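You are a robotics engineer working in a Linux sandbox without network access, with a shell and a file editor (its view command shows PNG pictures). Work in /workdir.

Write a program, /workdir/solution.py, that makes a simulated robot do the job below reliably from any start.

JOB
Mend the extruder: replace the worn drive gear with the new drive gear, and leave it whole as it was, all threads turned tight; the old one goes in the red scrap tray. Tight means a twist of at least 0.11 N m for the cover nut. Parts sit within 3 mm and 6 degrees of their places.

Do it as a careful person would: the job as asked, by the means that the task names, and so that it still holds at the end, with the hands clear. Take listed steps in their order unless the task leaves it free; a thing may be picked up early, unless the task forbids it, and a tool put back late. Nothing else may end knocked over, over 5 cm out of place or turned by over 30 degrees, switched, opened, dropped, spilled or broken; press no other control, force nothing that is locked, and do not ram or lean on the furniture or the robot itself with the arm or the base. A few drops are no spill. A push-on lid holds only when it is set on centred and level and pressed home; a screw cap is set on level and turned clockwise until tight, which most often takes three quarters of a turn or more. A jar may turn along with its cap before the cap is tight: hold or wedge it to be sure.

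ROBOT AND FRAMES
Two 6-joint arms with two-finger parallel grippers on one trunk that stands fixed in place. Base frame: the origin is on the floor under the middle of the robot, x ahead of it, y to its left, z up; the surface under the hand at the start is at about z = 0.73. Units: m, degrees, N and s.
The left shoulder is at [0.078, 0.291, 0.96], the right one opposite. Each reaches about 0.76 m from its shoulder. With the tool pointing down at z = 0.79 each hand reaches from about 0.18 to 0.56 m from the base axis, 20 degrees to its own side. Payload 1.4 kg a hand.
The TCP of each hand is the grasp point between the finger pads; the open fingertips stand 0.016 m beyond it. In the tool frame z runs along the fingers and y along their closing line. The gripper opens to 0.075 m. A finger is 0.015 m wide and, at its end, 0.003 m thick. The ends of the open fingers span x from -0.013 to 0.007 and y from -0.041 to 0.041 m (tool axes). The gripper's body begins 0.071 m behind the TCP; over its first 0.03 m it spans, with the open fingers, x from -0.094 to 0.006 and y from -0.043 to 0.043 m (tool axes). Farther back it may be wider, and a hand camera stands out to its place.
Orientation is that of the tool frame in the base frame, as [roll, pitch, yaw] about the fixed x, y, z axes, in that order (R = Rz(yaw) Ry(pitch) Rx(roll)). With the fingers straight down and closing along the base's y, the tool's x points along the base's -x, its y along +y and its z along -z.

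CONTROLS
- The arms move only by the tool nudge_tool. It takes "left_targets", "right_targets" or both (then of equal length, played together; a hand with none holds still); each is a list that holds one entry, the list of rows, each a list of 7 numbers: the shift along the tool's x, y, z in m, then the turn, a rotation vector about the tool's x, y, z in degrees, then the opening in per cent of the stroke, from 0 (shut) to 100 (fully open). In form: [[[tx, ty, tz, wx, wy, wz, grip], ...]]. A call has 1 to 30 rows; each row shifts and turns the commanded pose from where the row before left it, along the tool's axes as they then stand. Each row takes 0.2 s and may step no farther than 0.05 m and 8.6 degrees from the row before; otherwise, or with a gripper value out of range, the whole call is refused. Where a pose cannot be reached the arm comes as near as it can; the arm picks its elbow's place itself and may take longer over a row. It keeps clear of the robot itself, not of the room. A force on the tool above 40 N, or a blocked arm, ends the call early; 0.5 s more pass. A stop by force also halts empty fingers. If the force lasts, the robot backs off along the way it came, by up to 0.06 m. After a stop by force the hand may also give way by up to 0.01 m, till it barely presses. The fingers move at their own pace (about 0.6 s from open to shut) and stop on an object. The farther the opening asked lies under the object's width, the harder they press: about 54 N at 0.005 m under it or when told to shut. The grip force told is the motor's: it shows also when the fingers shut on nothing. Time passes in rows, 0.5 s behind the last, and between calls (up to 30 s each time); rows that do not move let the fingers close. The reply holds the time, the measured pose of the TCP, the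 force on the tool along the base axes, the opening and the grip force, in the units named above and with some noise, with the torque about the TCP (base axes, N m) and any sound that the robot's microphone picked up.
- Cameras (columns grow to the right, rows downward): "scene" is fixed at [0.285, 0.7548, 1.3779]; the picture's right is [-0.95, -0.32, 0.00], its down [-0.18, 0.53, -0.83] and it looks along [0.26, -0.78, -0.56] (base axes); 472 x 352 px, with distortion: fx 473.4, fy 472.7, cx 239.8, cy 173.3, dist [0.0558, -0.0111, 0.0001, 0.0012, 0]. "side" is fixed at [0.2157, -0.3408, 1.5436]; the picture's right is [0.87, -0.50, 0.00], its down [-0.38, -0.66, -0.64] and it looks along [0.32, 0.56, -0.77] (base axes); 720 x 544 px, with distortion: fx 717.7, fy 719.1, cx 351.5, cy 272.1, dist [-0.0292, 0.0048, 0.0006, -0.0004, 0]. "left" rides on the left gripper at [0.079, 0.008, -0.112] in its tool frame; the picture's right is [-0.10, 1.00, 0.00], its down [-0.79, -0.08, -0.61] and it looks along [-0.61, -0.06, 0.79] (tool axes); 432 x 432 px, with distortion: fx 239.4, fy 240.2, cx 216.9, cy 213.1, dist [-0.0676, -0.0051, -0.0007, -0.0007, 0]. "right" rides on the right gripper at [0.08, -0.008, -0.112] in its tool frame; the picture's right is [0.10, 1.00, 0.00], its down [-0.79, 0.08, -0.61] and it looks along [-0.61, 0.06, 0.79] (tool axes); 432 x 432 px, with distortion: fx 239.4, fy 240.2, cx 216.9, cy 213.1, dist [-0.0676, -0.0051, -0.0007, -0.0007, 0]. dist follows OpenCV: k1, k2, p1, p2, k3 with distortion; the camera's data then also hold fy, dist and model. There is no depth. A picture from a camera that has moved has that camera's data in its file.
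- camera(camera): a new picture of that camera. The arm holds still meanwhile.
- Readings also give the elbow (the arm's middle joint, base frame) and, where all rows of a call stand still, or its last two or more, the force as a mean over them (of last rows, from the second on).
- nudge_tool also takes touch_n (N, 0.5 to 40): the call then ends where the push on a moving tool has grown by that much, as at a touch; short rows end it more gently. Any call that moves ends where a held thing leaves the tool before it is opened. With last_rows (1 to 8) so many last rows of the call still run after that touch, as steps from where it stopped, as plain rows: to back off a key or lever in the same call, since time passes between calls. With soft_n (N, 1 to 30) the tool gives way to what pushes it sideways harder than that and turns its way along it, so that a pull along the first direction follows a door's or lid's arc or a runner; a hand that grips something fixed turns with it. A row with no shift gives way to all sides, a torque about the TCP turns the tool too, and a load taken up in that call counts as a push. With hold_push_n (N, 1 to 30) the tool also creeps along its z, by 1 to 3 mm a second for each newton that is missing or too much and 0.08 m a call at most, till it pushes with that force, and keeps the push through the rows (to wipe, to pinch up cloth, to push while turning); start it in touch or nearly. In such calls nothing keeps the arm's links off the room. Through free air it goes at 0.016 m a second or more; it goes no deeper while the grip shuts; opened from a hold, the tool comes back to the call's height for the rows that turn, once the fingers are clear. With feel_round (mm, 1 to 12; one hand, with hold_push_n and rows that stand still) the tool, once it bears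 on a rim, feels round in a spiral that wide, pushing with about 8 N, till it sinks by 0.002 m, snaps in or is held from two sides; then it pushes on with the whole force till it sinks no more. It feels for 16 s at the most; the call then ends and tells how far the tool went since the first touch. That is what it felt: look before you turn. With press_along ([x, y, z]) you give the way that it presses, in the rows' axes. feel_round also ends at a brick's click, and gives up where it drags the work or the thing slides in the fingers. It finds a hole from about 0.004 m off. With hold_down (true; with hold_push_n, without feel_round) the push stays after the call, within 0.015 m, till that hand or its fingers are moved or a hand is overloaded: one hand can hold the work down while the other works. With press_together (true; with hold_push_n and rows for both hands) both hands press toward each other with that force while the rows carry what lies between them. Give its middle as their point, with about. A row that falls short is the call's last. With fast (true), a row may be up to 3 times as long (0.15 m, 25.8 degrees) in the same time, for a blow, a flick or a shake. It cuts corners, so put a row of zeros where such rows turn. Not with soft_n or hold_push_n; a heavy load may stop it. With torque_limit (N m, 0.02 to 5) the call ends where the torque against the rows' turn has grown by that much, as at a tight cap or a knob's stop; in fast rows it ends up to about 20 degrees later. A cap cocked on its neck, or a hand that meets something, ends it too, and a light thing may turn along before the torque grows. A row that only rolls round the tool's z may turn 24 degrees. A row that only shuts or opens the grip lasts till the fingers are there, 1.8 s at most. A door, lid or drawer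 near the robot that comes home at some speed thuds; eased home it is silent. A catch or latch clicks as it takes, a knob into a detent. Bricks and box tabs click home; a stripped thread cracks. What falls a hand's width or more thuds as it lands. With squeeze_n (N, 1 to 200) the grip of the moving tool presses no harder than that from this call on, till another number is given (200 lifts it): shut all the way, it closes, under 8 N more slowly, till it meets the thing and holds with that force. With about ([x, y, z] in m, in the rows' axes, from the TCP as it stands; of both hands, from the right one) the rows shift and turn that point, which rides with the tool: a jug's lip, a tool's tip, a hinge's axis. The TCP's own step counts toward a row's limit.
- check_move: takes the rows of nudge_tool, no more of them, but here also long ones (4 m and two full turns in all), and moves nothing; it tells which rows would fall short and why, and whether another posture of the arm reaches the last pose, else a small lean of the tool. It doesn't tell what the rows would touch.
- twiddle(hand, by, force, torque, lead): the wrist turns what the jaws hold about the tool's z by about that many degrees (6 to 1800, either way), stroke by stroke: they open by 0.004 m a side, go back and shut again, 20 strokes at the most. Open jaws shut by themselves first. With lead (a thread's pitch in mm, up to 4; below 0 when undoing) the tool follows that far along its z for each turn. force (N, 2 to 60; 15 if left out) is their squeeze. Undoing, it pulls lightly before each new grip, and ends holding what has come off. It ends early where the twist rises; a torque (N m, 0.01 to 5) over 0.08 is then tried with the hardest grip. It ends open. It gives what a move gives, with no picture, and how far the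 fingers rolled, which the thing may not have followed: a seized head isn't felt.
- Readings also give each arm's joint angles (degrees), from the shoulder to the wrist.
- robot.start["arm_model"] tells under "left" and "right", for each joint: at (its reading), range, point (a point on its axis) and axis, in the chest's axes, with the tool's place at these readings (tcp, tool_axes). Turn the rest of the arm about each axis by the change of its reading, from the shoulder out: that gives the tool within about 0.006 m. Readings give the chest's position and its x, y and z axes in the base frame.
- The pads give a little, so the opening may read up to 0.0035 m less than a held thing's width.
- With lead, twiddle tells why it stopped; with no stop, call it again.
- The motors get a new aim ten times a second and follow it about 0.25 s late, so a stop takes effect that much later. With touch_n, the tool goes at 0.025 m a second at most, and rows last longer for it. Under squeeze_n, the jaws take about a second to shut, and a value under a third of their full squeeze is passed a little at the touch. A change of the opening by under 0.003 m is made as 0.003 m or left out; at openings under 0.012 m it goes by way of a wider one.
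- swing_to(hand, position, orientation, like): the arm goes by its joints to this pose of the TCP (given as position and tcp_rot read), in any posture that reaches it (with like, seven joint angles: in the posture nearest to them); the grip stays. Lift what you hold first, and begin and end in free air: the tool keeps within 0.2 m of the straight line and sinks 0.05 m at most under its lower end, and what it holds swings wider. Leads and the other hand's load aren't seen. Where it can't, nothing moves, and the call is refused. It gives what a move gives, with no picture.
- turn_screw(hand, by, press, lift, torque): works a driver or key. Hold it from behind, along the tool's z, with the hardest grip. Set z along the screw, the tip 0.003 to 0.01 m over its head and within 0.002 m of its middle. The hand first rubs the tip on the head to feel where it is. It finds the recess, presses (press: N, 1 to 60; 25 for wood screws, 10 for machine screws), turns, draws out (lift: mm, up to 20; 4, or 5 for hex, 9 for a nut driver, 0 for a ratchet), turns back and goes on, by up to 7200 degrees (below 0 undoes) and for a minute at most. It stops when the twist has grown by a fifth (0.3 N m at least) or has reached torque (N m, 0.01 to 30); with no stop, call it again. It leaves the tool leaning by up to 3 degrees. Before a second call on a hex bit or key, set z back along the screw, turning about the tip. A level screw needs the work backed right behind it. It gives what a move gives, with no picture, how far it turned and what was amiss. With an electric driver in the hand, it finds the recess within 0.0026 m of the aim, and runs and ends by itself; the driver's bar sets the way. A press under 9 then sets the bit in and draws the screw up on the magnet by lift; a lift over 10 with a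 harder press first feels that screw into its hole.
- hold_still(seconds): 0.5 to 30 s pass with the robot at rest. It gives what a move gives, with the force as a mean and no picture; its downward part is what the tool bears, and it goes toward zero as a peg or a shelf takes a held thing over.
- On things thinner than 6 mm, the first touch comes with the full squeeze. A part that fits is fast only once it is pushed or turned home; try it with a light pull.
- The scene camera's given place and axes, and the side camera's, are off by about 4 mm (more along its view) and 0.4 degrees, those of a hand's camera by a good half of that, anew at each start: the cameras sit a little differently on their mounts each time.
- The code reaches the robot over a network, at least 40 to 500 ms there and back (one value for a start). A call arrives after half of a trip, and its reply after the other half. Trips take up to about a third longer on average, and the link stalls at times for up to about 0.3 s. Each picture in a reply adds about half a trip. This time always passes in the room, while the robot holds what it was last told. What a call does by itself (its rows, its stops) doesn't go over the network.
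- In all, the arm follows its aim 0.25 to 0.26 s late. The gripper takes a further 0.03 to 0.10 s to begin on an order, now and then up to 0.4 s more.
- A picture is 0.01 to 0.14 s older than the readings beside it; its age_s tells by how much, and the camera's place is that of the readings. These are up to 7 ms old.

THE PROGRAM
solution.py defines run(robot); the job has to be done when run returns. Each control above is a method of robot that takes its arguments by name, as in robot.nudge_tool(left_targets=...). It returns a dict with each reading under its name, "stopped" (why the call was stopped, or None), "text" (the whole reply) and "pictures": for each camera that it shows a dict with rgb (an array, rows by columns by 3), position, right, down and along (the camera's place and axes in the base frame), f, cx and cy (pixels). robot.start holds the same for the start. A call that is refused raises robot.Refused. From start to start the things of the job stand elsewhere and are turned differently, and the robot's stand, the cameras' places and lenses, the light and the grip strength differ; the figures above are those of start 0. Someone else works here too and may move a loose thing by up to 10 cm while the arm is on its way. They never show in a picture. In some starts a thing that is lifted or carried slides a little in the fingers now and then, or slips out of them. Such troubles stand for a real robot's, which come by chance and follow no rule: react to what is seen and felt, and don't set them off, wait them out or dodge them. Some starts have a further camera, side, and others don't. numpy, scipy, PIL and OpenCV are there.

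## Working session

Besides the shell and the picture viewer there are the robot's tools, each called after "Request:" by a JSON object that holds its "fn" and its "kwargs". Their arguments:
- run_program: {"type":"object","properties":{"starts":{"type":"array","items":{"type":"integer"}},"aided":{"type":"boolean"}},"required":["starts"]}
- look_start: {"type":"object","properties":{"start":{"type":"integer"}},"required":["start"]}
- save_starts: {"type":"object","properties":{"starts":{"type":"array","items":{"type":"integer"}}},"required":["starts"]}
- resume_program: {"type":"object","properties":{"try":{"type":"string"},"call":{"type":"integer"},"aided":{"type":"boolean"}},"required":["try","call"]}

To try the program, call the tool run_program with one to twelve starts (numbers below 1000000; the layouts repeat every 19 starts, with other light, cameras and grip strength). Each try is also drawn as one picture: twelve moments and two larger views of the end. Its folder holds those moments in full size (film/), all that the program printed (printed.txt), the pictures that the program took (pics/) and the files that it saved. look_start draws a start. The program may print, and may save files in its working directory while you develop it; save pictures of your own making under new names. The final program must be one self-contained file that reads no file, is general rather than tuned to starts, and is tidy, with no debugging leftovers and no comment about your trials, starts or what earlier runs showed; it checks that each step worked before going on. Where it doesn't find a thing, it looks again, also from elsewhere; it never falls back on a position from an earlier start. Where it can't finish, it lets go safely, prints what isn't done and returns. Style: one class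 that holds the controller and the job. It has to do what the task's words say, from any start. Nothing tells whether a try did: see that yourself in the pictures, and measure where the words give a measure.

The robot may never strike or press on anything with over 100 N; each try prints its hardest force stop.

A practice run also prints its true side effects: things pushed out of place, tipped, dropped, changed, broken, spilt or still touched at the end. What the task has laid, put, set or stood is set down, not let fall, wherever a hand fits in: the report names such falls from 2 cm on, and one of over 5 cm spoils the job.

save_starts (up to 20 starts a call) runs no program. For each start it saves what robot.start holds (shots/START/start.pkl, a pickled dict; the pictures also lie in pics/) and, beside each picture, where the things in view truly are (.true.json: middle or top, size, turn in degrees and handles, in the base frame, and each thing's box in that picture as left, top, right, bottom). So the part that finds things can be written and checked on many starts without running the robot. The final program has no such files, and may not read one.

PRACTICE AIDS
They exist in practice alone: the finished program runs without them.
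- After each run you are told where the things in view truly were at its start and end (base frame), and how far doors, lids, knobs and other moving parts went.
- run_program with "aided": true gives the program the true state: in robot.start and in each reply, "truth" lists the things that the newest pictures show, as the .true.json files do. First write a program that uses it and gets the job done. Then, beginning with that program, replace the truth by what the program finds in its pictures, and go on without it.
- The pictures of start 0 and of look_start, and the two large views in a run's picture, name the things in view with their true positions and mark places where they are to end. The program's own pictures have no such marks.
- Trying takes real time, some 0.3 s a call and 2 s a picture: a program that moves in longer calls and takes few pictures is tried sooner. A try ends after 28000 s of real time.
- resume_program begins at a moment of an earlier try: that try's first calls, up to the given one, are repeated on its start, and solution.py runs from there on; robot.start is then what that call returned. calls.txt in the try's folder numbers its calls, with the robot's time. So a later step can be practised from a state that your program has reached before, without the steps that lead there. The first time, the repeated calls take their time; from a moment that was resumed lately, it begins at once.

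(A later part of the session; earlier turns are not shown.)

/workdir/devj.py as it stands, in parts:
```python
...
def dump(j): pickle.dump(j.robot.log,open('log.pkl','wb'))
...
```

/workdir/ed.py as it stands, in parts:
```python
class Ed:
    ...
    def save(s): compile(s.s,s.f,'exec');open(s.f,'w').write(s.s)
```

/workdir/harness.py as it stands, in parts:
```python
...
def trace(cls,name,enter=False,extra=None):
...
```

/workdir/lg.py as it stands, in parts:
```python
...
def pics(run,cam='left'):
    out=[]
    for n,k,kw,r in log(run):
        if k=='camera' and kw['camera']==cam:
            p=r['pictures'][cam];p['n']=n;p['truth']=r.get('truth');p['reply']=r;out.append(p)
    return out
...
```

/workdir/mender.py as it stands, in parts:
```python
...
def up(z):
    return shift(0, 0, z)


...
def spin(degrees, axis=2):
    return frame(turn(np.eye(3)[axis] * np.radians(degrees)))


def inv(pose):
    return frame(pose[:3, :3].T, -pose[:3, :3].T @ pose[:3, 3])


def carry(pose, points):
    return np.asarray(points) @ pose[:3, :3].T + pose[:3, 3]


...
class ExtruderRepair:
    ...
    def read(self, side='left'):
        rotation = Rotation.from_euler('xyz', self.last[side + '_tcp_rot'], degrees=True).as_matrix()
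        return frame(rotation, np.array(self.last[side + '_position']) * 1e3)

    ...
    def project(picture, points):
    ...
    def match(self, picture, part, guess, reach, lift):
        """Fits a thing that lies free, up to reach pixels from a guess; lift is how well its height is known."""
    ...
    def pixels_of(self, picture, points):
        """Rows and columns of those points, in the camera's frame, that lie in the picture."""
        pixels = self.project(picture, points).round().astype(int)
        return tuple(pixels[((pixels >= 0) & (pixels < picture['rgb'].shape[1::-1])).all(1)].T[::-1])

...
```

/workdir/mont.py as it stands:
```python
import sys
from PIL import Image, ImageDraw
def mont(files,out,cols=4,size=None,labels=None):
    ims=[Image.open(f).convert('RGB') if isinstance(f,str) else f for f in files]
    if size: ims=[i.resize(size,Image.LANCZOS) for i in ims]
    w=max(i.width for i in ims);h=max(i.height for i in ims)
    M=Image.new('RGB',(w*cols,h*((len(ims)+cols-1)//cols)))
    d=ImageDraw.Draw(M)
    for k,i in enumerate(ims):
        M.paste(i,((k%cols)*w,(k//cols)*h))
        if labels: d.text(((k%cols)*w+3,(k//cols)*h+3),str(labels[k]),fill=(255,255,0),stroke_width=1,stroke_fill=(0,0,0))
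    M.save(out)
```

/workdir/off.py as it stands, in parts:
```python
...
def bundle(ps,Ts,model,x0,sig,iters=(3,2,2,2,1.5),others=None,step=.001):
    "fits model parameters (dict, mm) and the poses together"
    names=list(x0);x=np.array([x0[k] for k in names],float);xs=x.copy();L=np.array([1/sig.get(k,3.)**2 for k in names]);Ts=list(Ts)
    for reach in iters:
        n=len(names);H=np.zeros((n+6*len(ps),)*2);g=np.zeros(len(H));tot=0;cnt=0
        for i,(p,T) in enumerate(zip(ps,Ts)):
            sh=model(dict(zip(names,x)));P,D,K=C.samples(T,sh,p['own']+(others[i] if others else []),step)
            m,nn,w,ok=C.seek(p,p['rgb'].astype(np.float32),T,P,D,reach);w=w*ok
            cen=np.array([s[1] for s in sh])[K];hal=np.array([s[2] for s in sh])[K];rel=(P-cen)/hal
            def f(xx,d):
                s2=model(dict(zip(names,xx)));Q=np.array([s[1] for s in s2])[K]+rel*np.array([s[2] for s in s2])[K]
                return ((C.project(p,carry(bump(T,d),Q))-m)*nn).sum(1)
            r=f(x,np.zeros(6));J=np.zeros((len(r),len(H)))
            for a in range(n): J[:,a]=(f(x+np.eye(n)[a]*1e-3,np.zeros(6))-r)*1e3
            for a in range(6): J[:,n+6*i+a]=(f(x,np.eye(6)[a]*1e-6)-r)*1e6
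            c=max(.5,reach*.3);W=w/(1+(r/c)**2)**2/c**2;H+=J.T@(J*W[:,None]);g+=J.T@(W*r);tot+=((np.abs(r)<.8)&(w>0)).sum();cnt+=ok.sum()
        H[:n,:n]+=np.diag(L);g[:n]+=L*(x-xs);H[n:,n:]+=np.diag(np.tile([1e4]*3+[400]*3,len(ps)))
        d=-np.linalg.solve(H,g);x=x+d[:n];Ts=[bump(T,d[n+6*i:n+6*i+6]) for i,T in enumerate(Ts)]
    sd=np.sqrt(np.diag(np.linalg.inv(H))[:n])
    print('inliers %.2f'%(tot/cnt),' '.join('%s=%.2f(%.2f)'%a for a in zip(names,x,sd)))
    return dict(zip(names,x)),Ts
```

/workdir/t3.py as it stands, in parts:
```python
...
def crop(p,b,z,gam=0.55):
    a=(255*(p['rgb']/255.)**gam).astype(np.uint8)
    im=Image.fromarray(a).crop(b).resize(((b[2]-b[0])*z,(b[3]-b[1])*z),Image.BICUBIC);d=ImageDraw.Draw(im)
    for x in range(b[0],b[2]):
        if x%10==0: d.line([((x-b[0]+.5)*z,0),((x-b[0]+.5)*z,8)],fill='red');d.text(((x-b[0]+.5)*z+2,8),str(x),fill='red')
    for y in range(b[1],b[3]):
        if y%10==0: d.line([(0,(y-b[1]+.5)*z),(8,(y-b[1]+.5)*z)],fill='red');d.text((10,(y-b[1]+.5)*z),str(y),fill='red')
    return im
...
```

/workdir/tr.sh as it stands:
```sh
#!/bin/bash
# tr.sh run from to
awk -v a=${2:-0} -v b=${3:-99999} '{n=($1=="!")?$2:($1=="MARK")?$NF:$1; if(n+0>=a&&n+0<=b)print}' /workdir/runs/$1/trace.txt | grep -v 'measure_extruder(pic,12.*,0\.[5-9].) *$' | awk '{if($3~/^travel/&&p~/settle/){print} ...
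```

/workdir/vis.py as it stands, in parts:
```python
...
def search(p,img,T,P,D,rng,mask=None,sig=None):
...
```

```bash
cd /workdir && export OMP_NUM_THREADS=1 OPENBLAS_NUM_THREADS=1 && W=200 ./tr.sh 039_start57 477 530 | sed -f F.sed | grep -vE 'follow_load|settle|glide|set_down|let_go' | cut -c1-175 | head -60; echo; W=200 ./tr.sh 039_start50 205 275 | sed -f F.sed | grep -vE 'follow_load|settle|glide|set_down|let_go|travel' | cut -c1-175 | head -70
```

```text
 477 1214 measure_loose(pic,feed wheel,6,0.10) -> True [474.9 39.7 750.6]<-56.3 -89.3 -61.0 y97 t0> q0.74 TRUE [470. 42. 746.] y7 t1 
 477 1214 offer(feed wheel,-55,0)
 478 1218 find(feed wheel)
 478 1218 inspect(feed wheel,[496.9 77.3 744.1])
 479 1222 travel(<-38.4 -56.6 -13.5 y48 t32>,48,False) -> <-37.4 -56.4 -10.6 y48 t32> w47.8 g0 
 480 1222 measure_loose(pic,feed wheel,26,3,0.55) -> True [492. 70.6 749.6]<-39.0 -58.4 -62.0 y-0 t0> q0.93 TRUE [486. 73. 745.] y-68 t180 
 480 1222 upside_down(pic,feed wheel) -> True 
 480 1222 inspect(feed wheel,[496.9 77.3 744.1]) -> True 
 480 1222 put_on(feed wheel)
 480 1222 set_on(feed wheel)
 480 1222 fetch(feed wheel)
 480 1222 tip_over(feed wheel)
 481 1226 travel(<-37.4 -56.4 72.0 y48 t32>,75,False) -> <-38.2 -54.9 65.3 y48 t32> w74.8 g0 
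 482 1230 travel(<-108.9 68.6 94.9 y-66 t0>,75,False) -> <-110.6 69.0 92.0 y-66 t1> w74.8 g0 
 483 1230 choose_spot(pic,feed wheel,(-35,-30,-25)) -> [475.8 219.2 744.1] E[530.8 129.2 805.1] lean20 off[ 0.2 -1.4 1.2 -2.1 0.6 -0.7][0.5 0.1 3.3]
 483 1230 pick_up(feed wheel,[492. 70.6 761. ],None,(40,35,30))
 485 1238 travel(<-46.2 -62.9 -16.1 y32 t40>,48,True) -> <-46.7 -62.0 -16.9 y32 t40> w47.8 g0 
 486 1238 measure_loose(pic,feed wheel,24,3) -> True [492.6 71.5 750.1]<-38.4 -57.5 -48.5 y-0 t0> q0.88 TRUE [486. 73. 745.] y-68 t180 
 486 1238 upside_down(pic,feed wheel) -> False 
 488 1242 measure_loose(pic,feed wheel,8,3) -> True [491.8 70.4 750.3]<-39.2 -58.6 -48.4 y-0 t1> q0.94 TRUE [486. 73. 745.] y-68 t180 
 488 1242 upside_down(pic,feed wheel) -> False 
 489 1244 close_on(feed wheel,<-39.2 -58.6 -48.4 y-0 t1>) -> <-45.9 -61.2 -44.7 y32 t40> w28.4 g53 
 490 1244 measure_loose(pic,feed wheel,6,3) -> True [491.1 71.6 750.6]<-39.9 -57.4 -48.1 y-0 t0> q0.92 TRUE [486. 74. 746.] y-68 t179 
 492 1252 travel(<-52.6 100.6 -23.1 y79 t35>,None,True) -> <-54.7 101.1 -25.3 y79 t35> w28.4 g54  part<-55.1 99.7 -33.1 y70 t75> held[-3.2 0.1 7.2] q0.92
 495 1259 find(feed wheel)
 495 1259 inspect(feed wheel,[477.9 228.5 744.1])
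 496 1264 travel(<-55.8 100.1 -13.5 y-10 t20>,48,False) -> <-54.4 101.1 -10.6 y-10 t20> w48.4 g0 
 497 1264 measure_loose(pic,feed wheel,26,3,0.55) -> False [477.9 228.5 766.9]<-52.4 99.5 -44.7 y70 t0> q0.42 TRUE [469. 207. 745.] y-24 t180 
 497 1264 inspect(feed wheel,[477.9 228.5 744.1]) -> False 
 498 1268 travel(<-54.4 101.1 72.0 y-10 t20>,75,False) -> <-55.8 101.2 67.9 y-10 t20> w75.0 g0 
 499 1271 travel(<-50.4 99.2 94.9 y-10 t0>,75,False) -> <-51.1 99.4 96.2 y-10 t0> w75.0 g0 
 500 1271 spot_coloured(pic,feed wheel) -> ([473.7 207.4 744.1]) 
 500 1271 inspect(feed wheel,[473.7 207.4 744.1])
 501 1275 travel(<-60.1 79.2 -13.5 y-13 t20>,48,False) -> <-58.9 79.6 -10.7 y-13 t20> w48.0 g0 
 502 1275 measure_loose(pic,feed wheel,26,3,0.55) -> True [474.4 206.8 747.5]<-56.0 77.8 -64.1 y-0 t0> q0.97 TRUE [469. 207. 745.] y-24 t180 
 502 1275 upside_down(pic,feed wheel) -> True 
 502 1275 inspect(feed wheel,[473.7 207.4 744.1]) -> True 
 502 1275 tip_over(feed wheel)
 503 1279 travel(<-58.9 79.6 72.0 y-13 t20>,75,False) -> <-59.1 80.1 68.3 y-13 t20> w75.0 g0 
 504 1282 travel(<-108.9 68.6 94.9 y-66 t0>,75,False) -> <-109.1 69.7 95.5 y-65 t0> w75.0 g0 
 505 1282 choose_spot(pic,feed wheel,(-35,-30,-25)) -> [475.8 39.2 744.1] E[530.8 129.2 805.1] lean20 off[ 0.2 -1.4 1.2 -2.1 0.6 -0.7][0.5 0.1 3.3]
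 505 1282 pick_up(feed wheel,[474.4 206.8 758.9],None,(40,35,30))
 506 1289 travel(<-64.2 79.7 -18.2 y-13 t40>,48,True) -> <-64.3 79.7 -18.1 y-13 t40> w48.0 g0 
 507 1289 measure_loose(pic,feed wheel,24,3) -> True [473.8 207.2 748.3]<-56.7 78.3 -50.4 y-0 t0> q0.93 TRUE [469. 207. 745.] y-24 t180 
 507 1289 upside_down(pic,feed wheel) -> False 
 509 1293 measure_loose(pic,feed wheel,8,3) -> True [473.6 207.3 748.9]<-56.9 78.3 -49.8 y-0 t0> q0.92 TRUE [469. 207. 745.] y-24 t180 
 509 1293 upside_down(pic,feed wheel) -> False 
 511 1296 measure_loose(pic,feed wheel,8,3) -> True [472.6 208. 748.9]<-57.9 79.0 -49.8 y-0 t1> q0.86 TRUE [469. 207. 745.] y-24 t180 
 511 1296 upside_down(pic,feed wheel) -> False 
 512 1298 close_on(feed wheel,<-57.9 79.0 -49.8 y-0 t1>) -> <-64.9 80.7 -45.5 y-13 t40> w28.2 g53 
 513 1298 measure_loose(pic,feed wheel,6,3) -> True [474.8 207.5 748.4]<-55.7 78.5 -50.2 y-0 t1> q0.96 TRUE [469. 207. 746.] y-24 t180 
 515 1307 travel(<-59.9 -96.8 -19.0 y-122 t25>,None,True) -> <-59.8 -95.5 -20.8 y-122 t25> w28.2 g53  part<-59.6 -95.1 -31.4 y-117 t65> held[-4.1 -0. 9.7] q0.96
 518 1315 find(feed wheel)
 518 1315 inspect(feed wheel,[473.5 31.7 744.1])
 519 1320 travel(<-60.5 -95.4 -13.5 y-33 t20>,48,False) -> <-58.8 -95.3 -9.0 y-33 t20> w48.2 g0 
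 520 1320 measure_loose(pic,feed wheel,26,3,0.55) -> True [483.4 47.9 749.6]<-47.7 -81.1 -62.0 y-0 t0> q0.99 TRUE [477. 50. 745.] y-132 t180 
 520 1320 upside_down(pic,feed wheel) -> True 
 520 1320 inspect(feed wheel,[473.5 31.7 744.1]) -> True 
 520 1320 tip_over(feed wheel)
 521 1324 travel(<-58.8 -95.3 72.0 y-33 t20>,75,False) -> <-58.9 -95.4 68.2 y-33 t20> w75.0 g0 

 205 601 measure_loose(pic,cover nut 1,6,0.10) -> True [360.3 135.1 741.3]<-157.7 60.6 -73.8 y-85 t1> q0.89 TRUE [370. 141. 737.] y-96 t0 
 205 601 offer(cover nut 1,-0.16,0)
 ! 206 None heard: thud
 206 605 find(cover nut 1)
 206 605 inspect(cover nut 1,[390.6 128.2 736.4])
 208 609 measure_loose(pic,cover nut 1,26,3,0.55) -> False [390.6 128.2 869.8]<-127.4 53.6 54.7 y-80 t1> q0.31 TRUE [363. 129. 737.] y-91 t180 
 208 609 inspect(cover nut 1,[390.6 128.2 736.4]) -> False 
 211 618 spot_steel(pic,cover nut 1) -> ([356.7 127.6 736.4]) 
 211 618 inspect(cover nut 1,[356.7 127.6 736.4])
 213 634 measure_loose(pic,cover nut 1,26,3,0.55) -> True [353.3 124. 739.4]<-164.9 49.6 -75.7 y-0 t0> q0.87 TRUE [363. 129. 737.] y-91 t180 
 213 634 upside_down(pic,cover nut 1) -> True 
 213 634 inspect(cover nut 1,[356.7 127.6 736.4]) -> True 
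 213 634 put_on(cover nut 1)
 213 634 set_on(cover nut 1)
 213 634 fetch(cover nut 1)
 213 634 tip_over(cover nut 1)
 216 643 choose_spot(pic,cover nut 1,(-35,-30,-25)) -> [313.3 134.9 736.4] E[518.3 74.9 806.4] lean20 off[-0.4 -1.3 0.7 2.1 -1.4 1.1][ 1.2 -0.3 6.4]
 216 643 pick_up(cover nut 1,[353.3 124. 752. ],None,(40,35,30))
 218 650 measure_loose(pic,cover nut 1,24,3) -> True [354.6 123.1 739.5]<-163.6 48.7 -58.3 y-0 t0> q0.81 TRUE [363. 129. 737.] y-91 t180 
 218 650 upside_down(pic,cover nut 1) -> False 
 220 655 measure_loose(pic,cover nut 1,8,3) -> True [354.2 122. 738.8]<-164.0 47.7 -59.0 y-0 t0> q0.59 TRUE [363. 129. 737.] y-91 t180 
 220 655 upside_down(pic,cover nut 1) -> False 
 221 657 close_on(cover nut 1,<-164.0 47.7 -59.0 y-0 t0>) -> <-171.6 53.5 -54.6 y-31 t40> w21.4 g32 
 222 657 measure_loose(pic,cover nut 1,6,3) -> True [366.1 112.3 738.4]<-152.1 37.9 -59.4 y-0 t0> q0.42 TRUE [364. 129. 737.] y-90 t179 
 231 686 find(cover nut 1)
 231 686 inspect(cover nut 1,[315.8 122.9 736.4])
 233 691 measure_loose(pic,cover nut 1,26,3,0.55) -> True [316.2 129.2 744.5]<-197.8 47.3 -61.9 y119 t90> q0.74 TRUE [326. 132. 741.] y-152 t90 
 233 691 upside_down(pic,cover nut 1) -> False 
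 233 691 inspect(cover nut 1,[315.8 122.9 736.4]) -> True 
 233 691 tip_over(cover nut 1)
 236 700 choose_spot(pic,cover nut 1,(-35,-30,-25)) -> [358.3 134.9 736.4] E[518.3 74.9 806.4] lean20 off[-0.4 -1.3 0.7 2.1 -1.4 1.1][ 1.2 -0.3 6.4]
 236 700 pick_up(cover nut 1,[316.2 129.2 750.8],[298.8 118.8],(40,35,30))
 238 708 measure_loose(pic,cover nut 1,24,3) -> True [318.9 127.6 743. ]<-195.0 45.8 -63.4 y120 t90> q0.68 TRUE [326. 132. 741.] y-152 t90 
 238 708 upside_down(pic,cover nut 1) -> False 
 240 712 measure_loose(pic,cover nut 1,8,3) -> True [317.2 128.2 743.5]<-197.0 46.2 -62.7 y117 t89> q0.76 TRUE [326. 132. 741.] y-152 t90 
 240 712 upside_down(pic,cover nut 1) -> False 
 241 714 close_on(cover nut 1,<-197.0 46.2 -62.7 y117 t89>) -> <-204.1 60.7 -57.0 y-60 t40> w21.4 g33 
 242 714 measure_loose(pic,cover nut 1,6,3) -> True [318.1 129.1 743.6]<-196.0 47.1 -62.7 y118 t89> q0.74 TRUE [327. 133. 741.] y-152 t90 
 ! 243 stopped in row 25 (left hand): the held thing left the tool; the commanded pose is now the measured one stopped in row 25 (left hand): the held thing left the tool; the
 243 722 find(cover nut 1)
 243 722 inspect(cover nut 1,[358.1 127.1 736.4])
 245 727 measure_loose(pic,cover nut 1,26,3,0.55) -> False [358.1 127.1 762.5]<-160.3 50.2 -52.2 y91 t16> q0.29 TRUE [353. 80. 737.] y177 t180 
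 245 727 inspect(cover nut 1,[358.1 127.1 736.4]) -> False 
 248 736 spot_steel(pic,cover nut 1) -> ([345.4 79.8 736.4]) 
 248 736 inspect(cover nut 1,[345.4 79.8 736.4])
 250 750 measure_loose(pic,cover nut 1,26,3,0.55) -> True [342.4 75.7 741.7]<-175.8 1.3 -73.3 y-0 t0> q0.87 TRUE [353. 80. 737.] y177 t180 
 250 750 upside_down(pic,cover nut 1) -> True 
 250 750 inspect(cover nut 1,[345.4 79.8 736.4]) -> True 
 250 750 put_on(cover nut 1)
 250 750 set_on(cover nut 1)
 250 750 fetch(cover nut 1)
 250 750 tip_over(cover nut 1)
 253 758 choose_spot(pic,cover nut 1,(-35,-30,-25)) -> [358.3 134.9 736.4] E[518.3 74.9 806.4] lean20 off[-0.4 -1.3 0.7 2.1 -1.4 1.1][ 1.2 -0.3 6.4]
 253 758 pick_up(cover nut 1,[342.4 75.7 754.3],None,(40,35,30))
 255 766 measure_loose(pic,cover nut 1,24,3) -> True [344.2 73.2 740.3]<-174.1 -1.2 -57.5 y-0 t0> q0.80 TRUE [353. 80. 737.] y177 t180 
 255 766 upside_down(pic,cover nut 1) -> False 
 257 770 measure_loose(pic,cover nut 1,8,3) -> True [342.4 73.6 740.3]<-176.0 -0.8 -57.5 y-0 t0> q0.66 TRUE [353. 80. 737.] y177 t180 
 257 770 upside_down(pic,cover nut 1) -> False 
 259 774 measure_loose(pic,cover nut 1,8,3) -> True [341.7 74.9 740.6]<-176.6 0.5 -57.2 y-0 t0> q0.66 TRUE [353. 80. 737.] y177 t180 
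 259 774 upside_down(pic,cover nut 1) -> False 
 261 778 measure_loose(pic,cover nut 1,8,3) -> True [341.3 74.2 740.6]<-177.0 -0.2 -57.2 y-0 t0> q0.64 TRUE [353. 80. 737.] y177 t180 
 261 778 upside_down(pic,cover nut 1) -> False 
 262 780 close_on(cover nut 1,<-177.0 -0.2 -57.2 y-0 t0>) -> <-183.3 5.7 -54.0 y-39 t40> w20.9 g33 
 263 780 measure_loose(pic,cover nut 1,6,3) -> True [342.6 75.4 741.9]<-175.7 1.0 -55.9 y-0 t0> q0.58 TRUE [355. 79. 738.] y-172 t178 
 268 799 find(cover nut 1)
 268 799 inspect(cover nut 1,[360. 124.4 736.4])
 270 804 measure_loose(pic,cover nut 1,26,3,0.55) -> False [360. 124.4 764.5]<-158.1 50.0 -50.6 y-78 t0> q0.47 TRUE [369. 130. 741.] y-178 t90 
 270 804 inspect(cover nut 1,[360. 124.4 736.4]) -> False 
 273 813 spot_steel(pic,cover nut 1) -> ([362.6 131. 736.4]) 
 273 813 inspect(cover nut 1,[362.6 131. 736.4])
```

```bash
cd /workdir && export OMP_NUM_THREADS=1 OPENBLAS_NUM_THREADS=1 && W=200 ./tr.sh 039_start55 170 420 | sed -f F.sed | grep -E 'tip_over|close_on|upside_down.*True|26,3,0.55|Trying|None,True.*cover|choose_spot|travel.*None,True' | cut -c1-165 | sed 's/cover nut/nut/; s/measure_loose(pic,//' | head -60; echo;  W=200 ./tr.sh 039_start57 200 370 | sed -f F.sed | grep -E 'tip_over|close_on|upside_down.*True|26,3,0.55|Trying|choose_spot|travel.*None,True' | cut -c1-165 | sed 's/cover nut/nut/; s/measure_loose(pic,//' | head -36
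```

```text
 170 512 close_on(cover,<-38.4 119.9 -64.5 y76 t1>) -> <-41.7 120.9 -45.7 y-14 t21> w43.0 g55 
 172 519 travel(<0.2 3.1 62.5 y-90 t20>,None,True) -> <1.0 3.0 65.2 y-90 t20> w43.0 g55  part<1.0 -0.2 46.2 y0 t0> held[ 3.4 -0.3 19. ] q1.00
 184 544 tip_over(nut 1)
 187 549 choose_spot(pic,nut 1,(-35,-30,-25)) -> [500. 172.6 744.3] E[525. 82.6 805.3] lean20 off[ 0.4 -1.4 1.3 0.2 1.8 -1.1][-0.6 0.7 5.4]
 194 567 close_on(nut 1,<-154.6 57.7 -58.3 y-1 t1>) -> <-163.6 62.6 -53.8 y-28 t40> w20.7 g49 
 197 577 travel(<-20.9 100.4 -23.0 y73 t35>,None,True) -> <-18.9 100.3 -20.1 y73 t35> w20.7 g49  part<-19.3 98.6 -31.1 y81 t74> held[-4.9 0. 10.1] q0.40
 202 590 nut 1,26,3,0.55) -> False [502.1 181.1 766.2]<-21.7 98.7 -47.8 y81 t0> q0.49 TRUE [506. 177. 750.] y-16 t90 
 209 625 nut 1,26,3,0.55) -> False [502.1 181.1 766.2]<-21.7 98.7 -47.8 y81 t0> q0.47 TRUE [506. 177. 750.] y-16 t90 
 211 632 nut 1,26,3,0.55) -> True [503.9 178. 753.5]<-17.2 103.8 -52.1 y-109 t88> q0.61 TRUE [506. 177. 750.] y-16 t90 
 211 632 tip_over(nut 1)
 214 641 choose_spot(pic,nut 1,(-35,-30,-25)) -> [365. 142.6 735.3] E[525. 82.6 805.3] lean20 off[ 0.4 -1.4 1.3 0.2 1.8 -1.1][-0.6 0.7 5.4]
 216 649 upside_down(pic,nut 1) -> True 
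 216 649 tip_over(nut 1)
 219 656 choose_spot(pic,nut 1,(-35,-30,-25)) -> [365. 142.6 735.3] E[525. 82.6 805.3] lean20 off[ 0.4 -1.4 1.3 0.2 1.8 -1.1][-0.6 0.7 5.4]
 221 663 upside_down(pic,nut 1) -> True 
 221 663 tip_over(nut 1)
 224 670 choose_spot(pic,nut 1,(-35,-30,-25)) -> [365. 142.6 735.3] E[525. 82.6 805.3] lean20 off[ 0.4 -1.4 1.3 0.2 1.8 -1.1][-0.6 0.7 5.4]
 228 682 upside_down(pic,nut 1) -> True 
 228 682 tip_over(nut 1)
 231 689 choose_spot(pic,nut 1,(-35,-30,-25)) -> [365. 142.6 735.3] E[525. 82.6 805.3] lean20 off[ 0.4 -1.4 1.3 0.2 1.8 -1.1][-0.6 0.7 5.4]
 236 703 close_on(nut 1,<-23.6 88.7 -50.7 y-108 t89>) -> <-18.0 103.9 -43.0 y-106 t40> w20.9 g54 
 239 712 travel(<-158.9 51.3 -43.6 y-88 t35>,None,True) -> <-159.0 51.2 -44.0 y-88 t35> w20.9 g55  part<-156.6 53.6 -58.3 y-88 t16> held[-6.3 2.5 13.1] q0.47
 244 726 nut 1,26,3,0.55) -> True [365.2 137.6 737.3]<-159.1 56.9 -76.6 y-1 t0> q0.82 TRUE [368. 134. 737.] y18 t180 
 244 726 upside_down(pic,nut 1) -> True 
 244 726 tip_over(nut 1)
 247 735 choose_spot(pic,nut 1,(-35,-30,-25)) -> [500. 172.6 744.3] E[525. 82.6 805.3] lean20 off[ 0.4 -1.4 1.3 0.2 1.8 -1.1][-0.6 0.7 5.4]
 254 753 close_on(nut 1,<-159.1 56.8 -58.3 y-1 t0>) -> <-166.0 60.1 -54.2 y-29 t40> w20.9 g54 
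 257 762 travel(<-20.9 100.4 -25.7 y73 t35>,None,True) -> <-21.1 100.6 -26.8 y73 t35> w20.9 g55  part<-21.7 98.6 -35.3 y81 t75> held[-3.2 0. 8.1] q0.34
 262 776 nut 1,26,3,0.55) -> True [505.4 176.9 754.7]<-15.9 102.8 -50.6 y-108 t90> q0.65 TRUE [508. 175. 750.] y165 t90 
 262 776 tip_over(nut 1)
 265 785 choose_spot(pic,nut 1,(-35,-30,-25)) -> [365. 142.6 735.3] E[525. 82.6 805.3] lean20 off[ 0.4 -1.4 1.3 0.2 1.8 -1.1][-0.6 0.7 5.4]
 270 798 close_on(nut 1,<-15.6 106.4 -50.7 y-106 t90>) -> <-14.9 105.7 -43.2 y-106 t40> w20.7 g55 
 273 808 travel(<-158.9 51.3 -35.0 y-88 t35>,None,True) -> <-159.1 51.9 -36.0 y-88 t35> w20.7 g54  part<-158.4 58.3 -42.4 y-88 t15> held[1.5 1. 8.9] q0.73
 278 821 nut 1,26,3,0.55) -> True [365. 135.4 737.8]<-159.3 54.7 -76.1 y-1 t0> q0.80 TRUE [368. 132. 737.] y137 t180 
 278 821 upside_down(pic,nut 1) -> True 
 278 821 tip_over(nut 1)
 281 830 choose_spot(pic,nut 1,(-35,-30,-25)) -> [485. 172.6 744.3] E[525. 82.6 805.3] lean20 off[ 0.4 -1.4 1.3 0.2 1.8 -1.1][-0.6 0.7 5.4]
 290 852 close_on(nut 1,<-160.5 53.9 -58.0 y-1 t1>) -> <-166.2 58.3 -53.9 y-29 t41> w20.7 g54 
 293 861 travel(<-35.8 100.5 -26.0 y73 t35>,None,True) -> <-35.2 100.4 -27.2 y73 t35> w20.7 g55  part<-35.9 98.9 -35.3 y81 t75> held[-3.3 0.2 7.5] q0.66
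 298 874 nut 1,26,3,0.55) -> False [488.4 180.5 767.2]<-35.5 98.3 -46.8 y81 t0> q0.52 TRUE [493. 176. 750.] y162 t90 
 303 896 nut 1,26,3,0.55) -> False [488.4 180.5 767.2]<-35.5 98.3 -46.8 y81 t0> q0.41 TRUE [493. 176. 750.] y162 t90 
 307 915 nut 1,26,3,0.55) -> True [490.1 176.7 753.1]<-30.8 102.6 -52.4 y-110 t89> q0.62 TRUE [493. 176. 750.] y162 t90 
 307 915 tip_over(nut 1)
 310 925 choose_spot(pic,nut 1,(-35,-30,-25)) -> [365. 142.6 735.3] E[525. 82.6 805.3] lean20 off[ 0.4 -1.4 1.3 0.2 1.8 -1.1][-0.6 0.7 5.4]
 312 932 upside_down(pic,nut 1) -> True 
 312 932 tip_over(nut 1)
 315 939 choose_spot(pic,nut 1,(-35,-30,-25)) -> [365. 142.6 735.3] E[525. 82.6 805.3] lean20 off[ 0.4 -1.4 1.3 0.2 1.8 -1.1][-0.6 0.7 5.4]
 317 946 upside_down(pic,nut 1) -> True 
 317 946 tip_over(nut 1)
 320 953 choose_spot(pic,nut 1,(-35,-30,-25)) -> [365. 142.6 735.3] E[525. 82.6 805.3] lean20 off[ 0.4 -1.4 1.3 0.2 1.8 -1.1][-0.6 0.7 5.4]
 324 964 upside_down(pic,nut 1) -> True 
 324 964 tip_over(nut 1)
 327 972 choose_spot(pic,nut 1,(-35,-30,-25)) -> [365. 142.6 735.3] E[525. 82.6 805.3] lean20 off[ 0.4 -1.4 1.3 0.2 1.8 -1.1][-0.6 0.7 5.4]
 329 979 upside_down(pic,nut 1) -> True 
 329 979 tip_over(nut 1)
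 332 987 choose_spot(pic,nut 1,(-35,-30,-25)) -> [365. 142.6 735.3] E[525. 82.6 805.3] lean20 off[ 0.4 -1.4 1.3 0.2 1.8 -1.1][-0.6 0.7 5.4]
 336 998 upside_down(pic,nut 1) -> True 
 336 998 tip_over(nut 1)
 339 1006 choose_spot(pic,nut 1,(-35,-30,-25)) -> [365. 142.6 735.3] E[525. 82.6 805.3] lean20 off[ 0.4 -1.4 1.3 0.2 1.8 -1.1][-0.6 0.7 5.4]
 341 1013 upside_down(pic,nut 1) -> True 

 218 582 nut 1,26,3,0.55) -> True [547. 149.6 826. ]<11.4 27.4 20.7 y-55 t89> q0.76 TRUE [542. 150. 820.] y-145 t90 
 218 582 tip_over(nut 1)
 221 590 choose_spot(pic,nut 1,(-35,-30,-25)) -> [370.8 189.2 735.1] E[530.8 129.2 805.1] lean20 off[ 0.2 -1.4 1.2 -2.1 0.6 -0.7][0.5 0.1 3.3]
 223 596 upside_down(pic,nut 1) -> True 
 223 596 tip_over(nut 1)
 226 601 choose_spot(pic,nut 1,(-35,-30,-25)) -> [370.8 189.2 735.1] E[530.8 129.2 805.1] lean20 off[ 0.2 -1.4 1.2 -2.1 0.6 -0.7][0.5 0.1 3.3]
 228 606 upside_down(pic,nut 1) -> True 
 228 606 tip_over(nut 1)
 231 612 choose_spot(pic,nut 1,(-35,-30,-25)) -> [370.8 189.2 735.1] E[530.8 129.2 805.1] lean20 off[ 0.2 -1.4 1.2 -2.1 0.6 -0.7][0.5 0.1 3.3]
 233 617 upside_down(pic,nut 1) -> True 
 233 617 tip_over(nut 1)
 236 623 choose_spot(pic,nut 1,(-35,-30,-25)) -> [370.8 189.2 735.1] E[530.8 129.2 805.1] lean20 off[ 0.2 -1.4 1.2 -2.1 0.6 -0.7][0.5 0.1 3.3]
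 238 628 upside_down(pic,nut 1) -> True 
 238 628 tip_over(nut 1)
 241 634 choose_spot(pic,nut 1,(-35,-30,-25)) -> [370.8 189.2 735.1] E[530.8 129.2 805.1] lean20 off[ 0.2 -1.4 1.2 -2.1 0.6 -0.7][0.5 0.1 3.3]
 245 643 upside_down(pic,nut 1) -> True 
 245 643 tip_over(nut 1)
 248 648 choose_spot(pic,nut 1,(-35,-30,-25)) -> [370.8 189.2 735.1] E[530.8 129.2 805.1] lean20 off[ 0.2 -1.4 1.2 -2.1 0.6 -0.7][0.5 0.1 3.3]
 250 654 upside_down(pic,nut 1) -> True 
 250 654 tip_over(nut 1)
 253 659 choose_spot(pic,nut 1,(-35,-30,-25)) -> [370.8 189.2 735.1] E[530.8 129.2 805.1] lean20 off[ 0.2 -1.4 1.2 -2.1 0.6 -0.7][0.5 0.1 3.3]
 257 668 upside_down(pic,nut 1) -> True 
 257 668 tip_over(nut 1)
 260 674 choose_spot(pic,nut 1,(-35,-30,-25)) -> [370.8 189.2 735.1] E[530.8 129.2 805.1] lean20 off[ 0.2 -1.4 1.2 -2.1 0.6 -0.7][0.5 0.1 3.3]
 265 685 close_on(nut 1,<21.6 14.6 20.2 y-56 t89>) -> <12.5 28.3 27.3 y-55 t40> w20.8 g53 
 268 693 travel(<-151.7 67.5 -38.9 y40 t35>,None,True) -> <-151.4 68.1 -38.5 y40 t35> w20.8 g53  part<-153.5 67.1 -57.6 y40 t15> held[-9.2 0.5 17. ] q0.86
 273 705 nut 1,26,3,0.55) -> True [377.2 195.2 737.8]<-153.2 66.7 -76.0 y-0 t0> q0.86 TRUE [374. 195. 737.] y-5 t180 
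 273 705 upside_down(pic,nut 1) -> True 
 273 705 tip_over(nut 1)
 276 713 choose_spot(pic,nut 1,(-35,-30,-25)) -> [505.8 234.2 744.1] E[530.8 129.2 805.1] lean20 off[ 0.2 -1.4 1.2 -2.1 0.6 -0.7][0.5 0.1 3.3]
 281 726 close_on(nut 1,<-153.3 67.4 -59.0 y-0 t0>) -> <-161.5 69.3 -54.1 y-19 t40> w20.6 g53 
 284 734 travel(<-23.0 115.5 -22.3 y81 t35>,None,True) -> <-24.5 117.1 -24.9 y81 t35> w20.6 g53  part<-25.1 114.7 -36.8 y87 t74> held[-4.8 0.2 11.2] q0.85
 289 747 nut 1,26,3,0.55) -> True [506. 239.1 755.1]<-22.8 118.6 -49.9 y-100 t89> q0.76 TRUE [502. 240. 750.] y171 t90 
 289 747 tip_over(nut 1)
 292 754 choose_spot(pic,nut 1,(-35,-30,-25)) -> [370.8 189.2 735.1] E[530.8 129.2 805.1] lean20 off[ 0.2 -1.4 1.2 -2.1 0.6 -0.7][0.5 0.1 3.3]
 298 768 close_on(nut 1,<-22.1 116.3 -50.5 y-101 t90>) -> <-25.0 100.0 -43.7 y80 t35> w20.8 g52 
```

```bash
cd /workdir && export OMP_NUM_THREADS=1 OPENBLAS_NUM_THREADS=1 && cat > y2.py <<'E'
"collect bore-test samples"
from lg import *
import re
S=[]
for f in sorted(glob.glob('runs/03[1-9]_*/trace.txt')):
    run=f.split('/')[1];L=open(f).read().split('\n');want={}
    for i,l in enumerate(L):
        m=re.match(r'\s*(\d+).*upside_down\(pic,(cover nut \d|feed wheel)\) -> (\w+)',l)
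        if m:
            t=re.search(r'TRUE .* t(\d+)',L[i-1]);want[int(m[1])]=(m[2],m[3],int(t[1]) if t else -1)
    if not any(v[2]>30 or v[1]=='True' for v in want.values()) and hash(run)%1: continue
    for p in pics(run):
        if p['n'] in want:
            F=[x for x in p.get('fits',[]) if x[0]=='loose']
            if F: S.append((run,p['n'],*want[p['n']],F[-1][1],F[-1][2],F[-1][3],{k:p[k] for k in('rgb','f','fy','cx','cy','dist','eye')}))
print(len(S));pickle.dump(S,open('y2.pkl','wb'))
import collections;print(collections.Counter((s[2][:9],s[3],round(s[4]/90)) for s in S))
E
time python3 y2.py
```

```text
350
Counter({('cover nut', 'False', 0): 189, ('feed whee', 'False', 0): 115, ('cover nut', 'True', 0): 26, ('feed whee', 'True', 0): 20})
real	0m10.372s
user	0m4.201s
sys	0m3.219s
```

```bash
cd /workdir && export OMP_NUM_THREADS=1 OPENBLAS_NUM_THREADS=1 && sed -i "s/r'TRUE .\* t(\\\\d+)'/r'TRUE \\\\[[^]]*\\\\] y\\\\S+ t(\\\\d+)'/" y2.py && grep -n TRUE y2.py && python3 y2.py && cat > y3.py <<'E'
from lg import *
S=pickle.load(open('y2.pkl','rb'));X=ExtruderRepair
L=[s for s in S if s[2].startswith('cover') and 60<s[4]<120];print(len(L))
L=L[::max(1,len(L)//35)][:40];m=Image.new('RGB',(160*8,160*((len(L)+7)//8)))
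for k,s in enumerate(L):
    p=s[8];T=s[5];c=X.project(p,carry(T,(0,0,7)));h=30
    im=Image.fromarray(p['rgb']).crop([int(c[0]-h),int(c[1]-h),int(c[0]+h),int(c[1]+h)]).resize((160,160),Image.BICUBIC);d=ImageDraw.Draw(im)
    for z,col in((0,'red'),(14,'lime')):
        u=(X.project(p,carry(T,(0,0,z)))+.5-[int(c[0]-h),int(c[1]-h)])*160/60;d.ellipse([*(u-1.5),*(u+1.5)],fill=col)
    im=im.rotate(180);ImageDraw.Draw(im).text((2,2),f'{s[0][-2:]}:{s[1]} {s[3]} q{s[7]:.2f}',fill='yellow');m.paste(im,(k%8*160,k//8*160))
m.save('pics/v.png')
E
python3 y3.py
```

```text
10:            t=re.search(r'TRUE \[[^]]*\] y\S+ t(\d+)',L[i-1]);want[int(m[1])]=(m[2],m[3],int(t[1]) if t else -1)
350
Counter({('cover nut', 'False', 0): 117, ('feed whee', 'False', 0): 62, ('cover nut', 'False', 1): 44, ('feed whee', 'False', 1): 29, ('cover nut', 'False', 2): 28, ('feed whee', 'False', 2): 24, ('cover nut', 'True', 1): 16, ('feed whee', 'True', 2): 11, ('cover nut', 'True', 2): 10, ('feed whee', 'True', 1): 9})
60
```

View /workdir/pics/v.png

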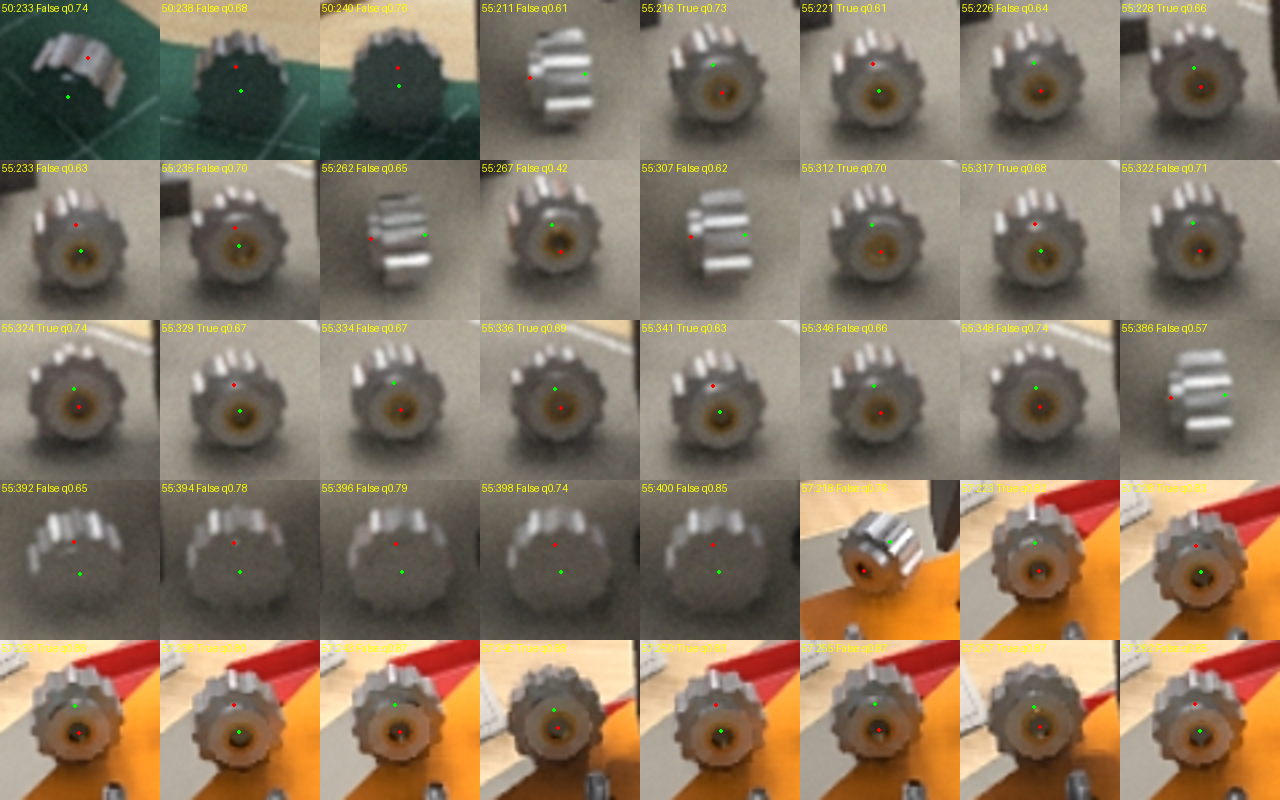

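```bash
cd /workdir && export OMP_NUM_THREADS=1 OPENBLAS_NUM_THREADS=1 && cat > y4.py <<'E'
from lg import *
S=pickle.load(open('y2.pkl','rb'));X=ExtruderRepair;j=X.__new__(X);out=[]
circle=np.array([spin(a)[0,:3] for a in range(0,360,15)])
for s in S:
    p=s[8];T=s[5];mid=s[6][0][1];H=13 if s[2][0]=='f' else 14
    eye=inv(T)[:3,3]-mid
    if abs(eye[2])<0.3*np.linalg.norm(eye): continue
    F=T@up(2*mid[2])@spin(180,1) if eye[2]>0 else T
    g=lambda r:p['rgb'][j.pixels_of(p,carry(F,r*circle))][:,2].astype(float)
    ring=np.median(g(5.5));old=g(0.8).min()/ring
    new=np.percentile(np.r_[g(.8),g(1.6),g(2.4)],10)/ring
    out.append((s[2][:4],round(s[4]/90),new,old,s[0][-9:].replace('_start',''),s[1],s,F))
for name in('cove','feed'):
  for t in(0,2,1):
    o=sorted([x for x in out if x[0]==name and x[1]==t],key=lambda x:x[2])
    print(name,t,len(o),' '.join('%.2f(%.2f)'%(x[2],x[3]) for x in (o if t==1 else o[:6] if t==0 else o[-6:])))
L=[x for x in out if x[0]=='feed' and x[1]==1][:32];m=Image.new('RGB',(160*8,160*((len(L)+7)//8)))
for k,x in enumerate(L):
    s=x[6];p=s[8];T=s[5];c=X.project(p,carry(T,(0,0,7)));h=40
    im=Image.fromarray(p['rgb']).crop([int(c[0]-h),int(c[1]-h),int(c[0]+h),int(c[1]+h)]).resize((160,160),Image.BICUBIC);d=ImageDraw.Draw(im)
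    for z,col in((0,'red'),(13,'lime')):
        u=(X.project(p,carry(T,(0,0,z)))+.5-[int(c[0]-h),int(c[1]-h)])*160/80;d.ellipse([*(u-1.5),*(u+1.5)],fill=col)
    im=im.rotate(180);ImageDraw.Draw(im).text((2,2),f'{s[0][-2:]}:{s[1]} {s[3][0]} {x[2]:.2f} {x[3]:.2f}',fill='yellow');m.paste(im,(k%8*160,k//8*160))
m.save('pics/v.png')
E
python3 y4.py
```

```text
cove 0 117 0.80(0.90) 0.82(0.80) 0.89(0.89) 0.91(0.92) 0.91(0.91) 0.93(0.93)
cove 2 38 0.30(0.30) 0.31(0.31) 0.32(0.32) 0.34(0.33) 0.34(0.34) 0.36(0.35)
cove 1 54 0.00(0.00) 0.07(0.37) 0.10(0.39) 0.14(0.40) 0.14(0.45) 0.14(0.55) 0.15(0.57) 0.18(0.38) 0.20(0.28) 0.21(0.42) 0.22(0.24) 0.25(0.46) 0.27(0.37) 0.30(0.37) 0.30(0.29) 0.31(0.49) 0.32(0.38) 0.33(0.52) 0.33(0.37) 0.33(0.43) 0.35(0.47) 0.36(0.47) 0.36(0.63) 0.36(0.44) 0.39(0.39) 0.40(0.46) 0.41(0.51) 0.42(0.46) 0.43(0.58) 0.90(0.82) 0.90(0.93) 0.93(0.93) 0.93(0.91) 0.95(0.95) 0.95(0.95) 0.96(1.01) 0.96(0.96) 0.96(0.99) 0.97(0.94) 0.97(0.97) 0.98(1.01) 0.98(1.00) 0.98(1.00) 0.99(1.00) 0.99(1.00) 0.99(0.99) 0.99(0.96) 0.99(1.01) 1.00(1.01) 1.00(1.02) 1.00(1.02) 1.00(0.97) 1.00(1.00) 1.01(1.03)
feed 0 62 0.91(0.93) 0.92(0.93) 0.92(0.95) 0.92(0.94) 0.92(0.92) 0.93(0.93)
feed 2 35 0.29(0.29) 0.31(0.31) 0.32(0.32) 0.32(0.31) 0.35(0.31) 0.36(0.34)
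feed 1 29 0.09(0.05) 0.11(0.09) 0.11(0.11) 0.12(0.12) 0.13(0.12) 0.13(0.11) 0.14(0.11) 0.15(0.12) 0.16(0.15) 0.16(0.11) 0.16(0.16) 0.19(0.25) 0.23(0.21) 0.25(0.24) 0.25(0.25) 0.26(0.25) 0.29(0.29) 0.30(0.33) 0.32(0.33) 0.32(0.34) 0.33(0.33) 0.33(0.33) 0.36(0.38) 0.36(0.35) 0.36(0.38) 0.38(0.40) 0.40(0.41) 0.40(0.44) 0.42(0.44)
```

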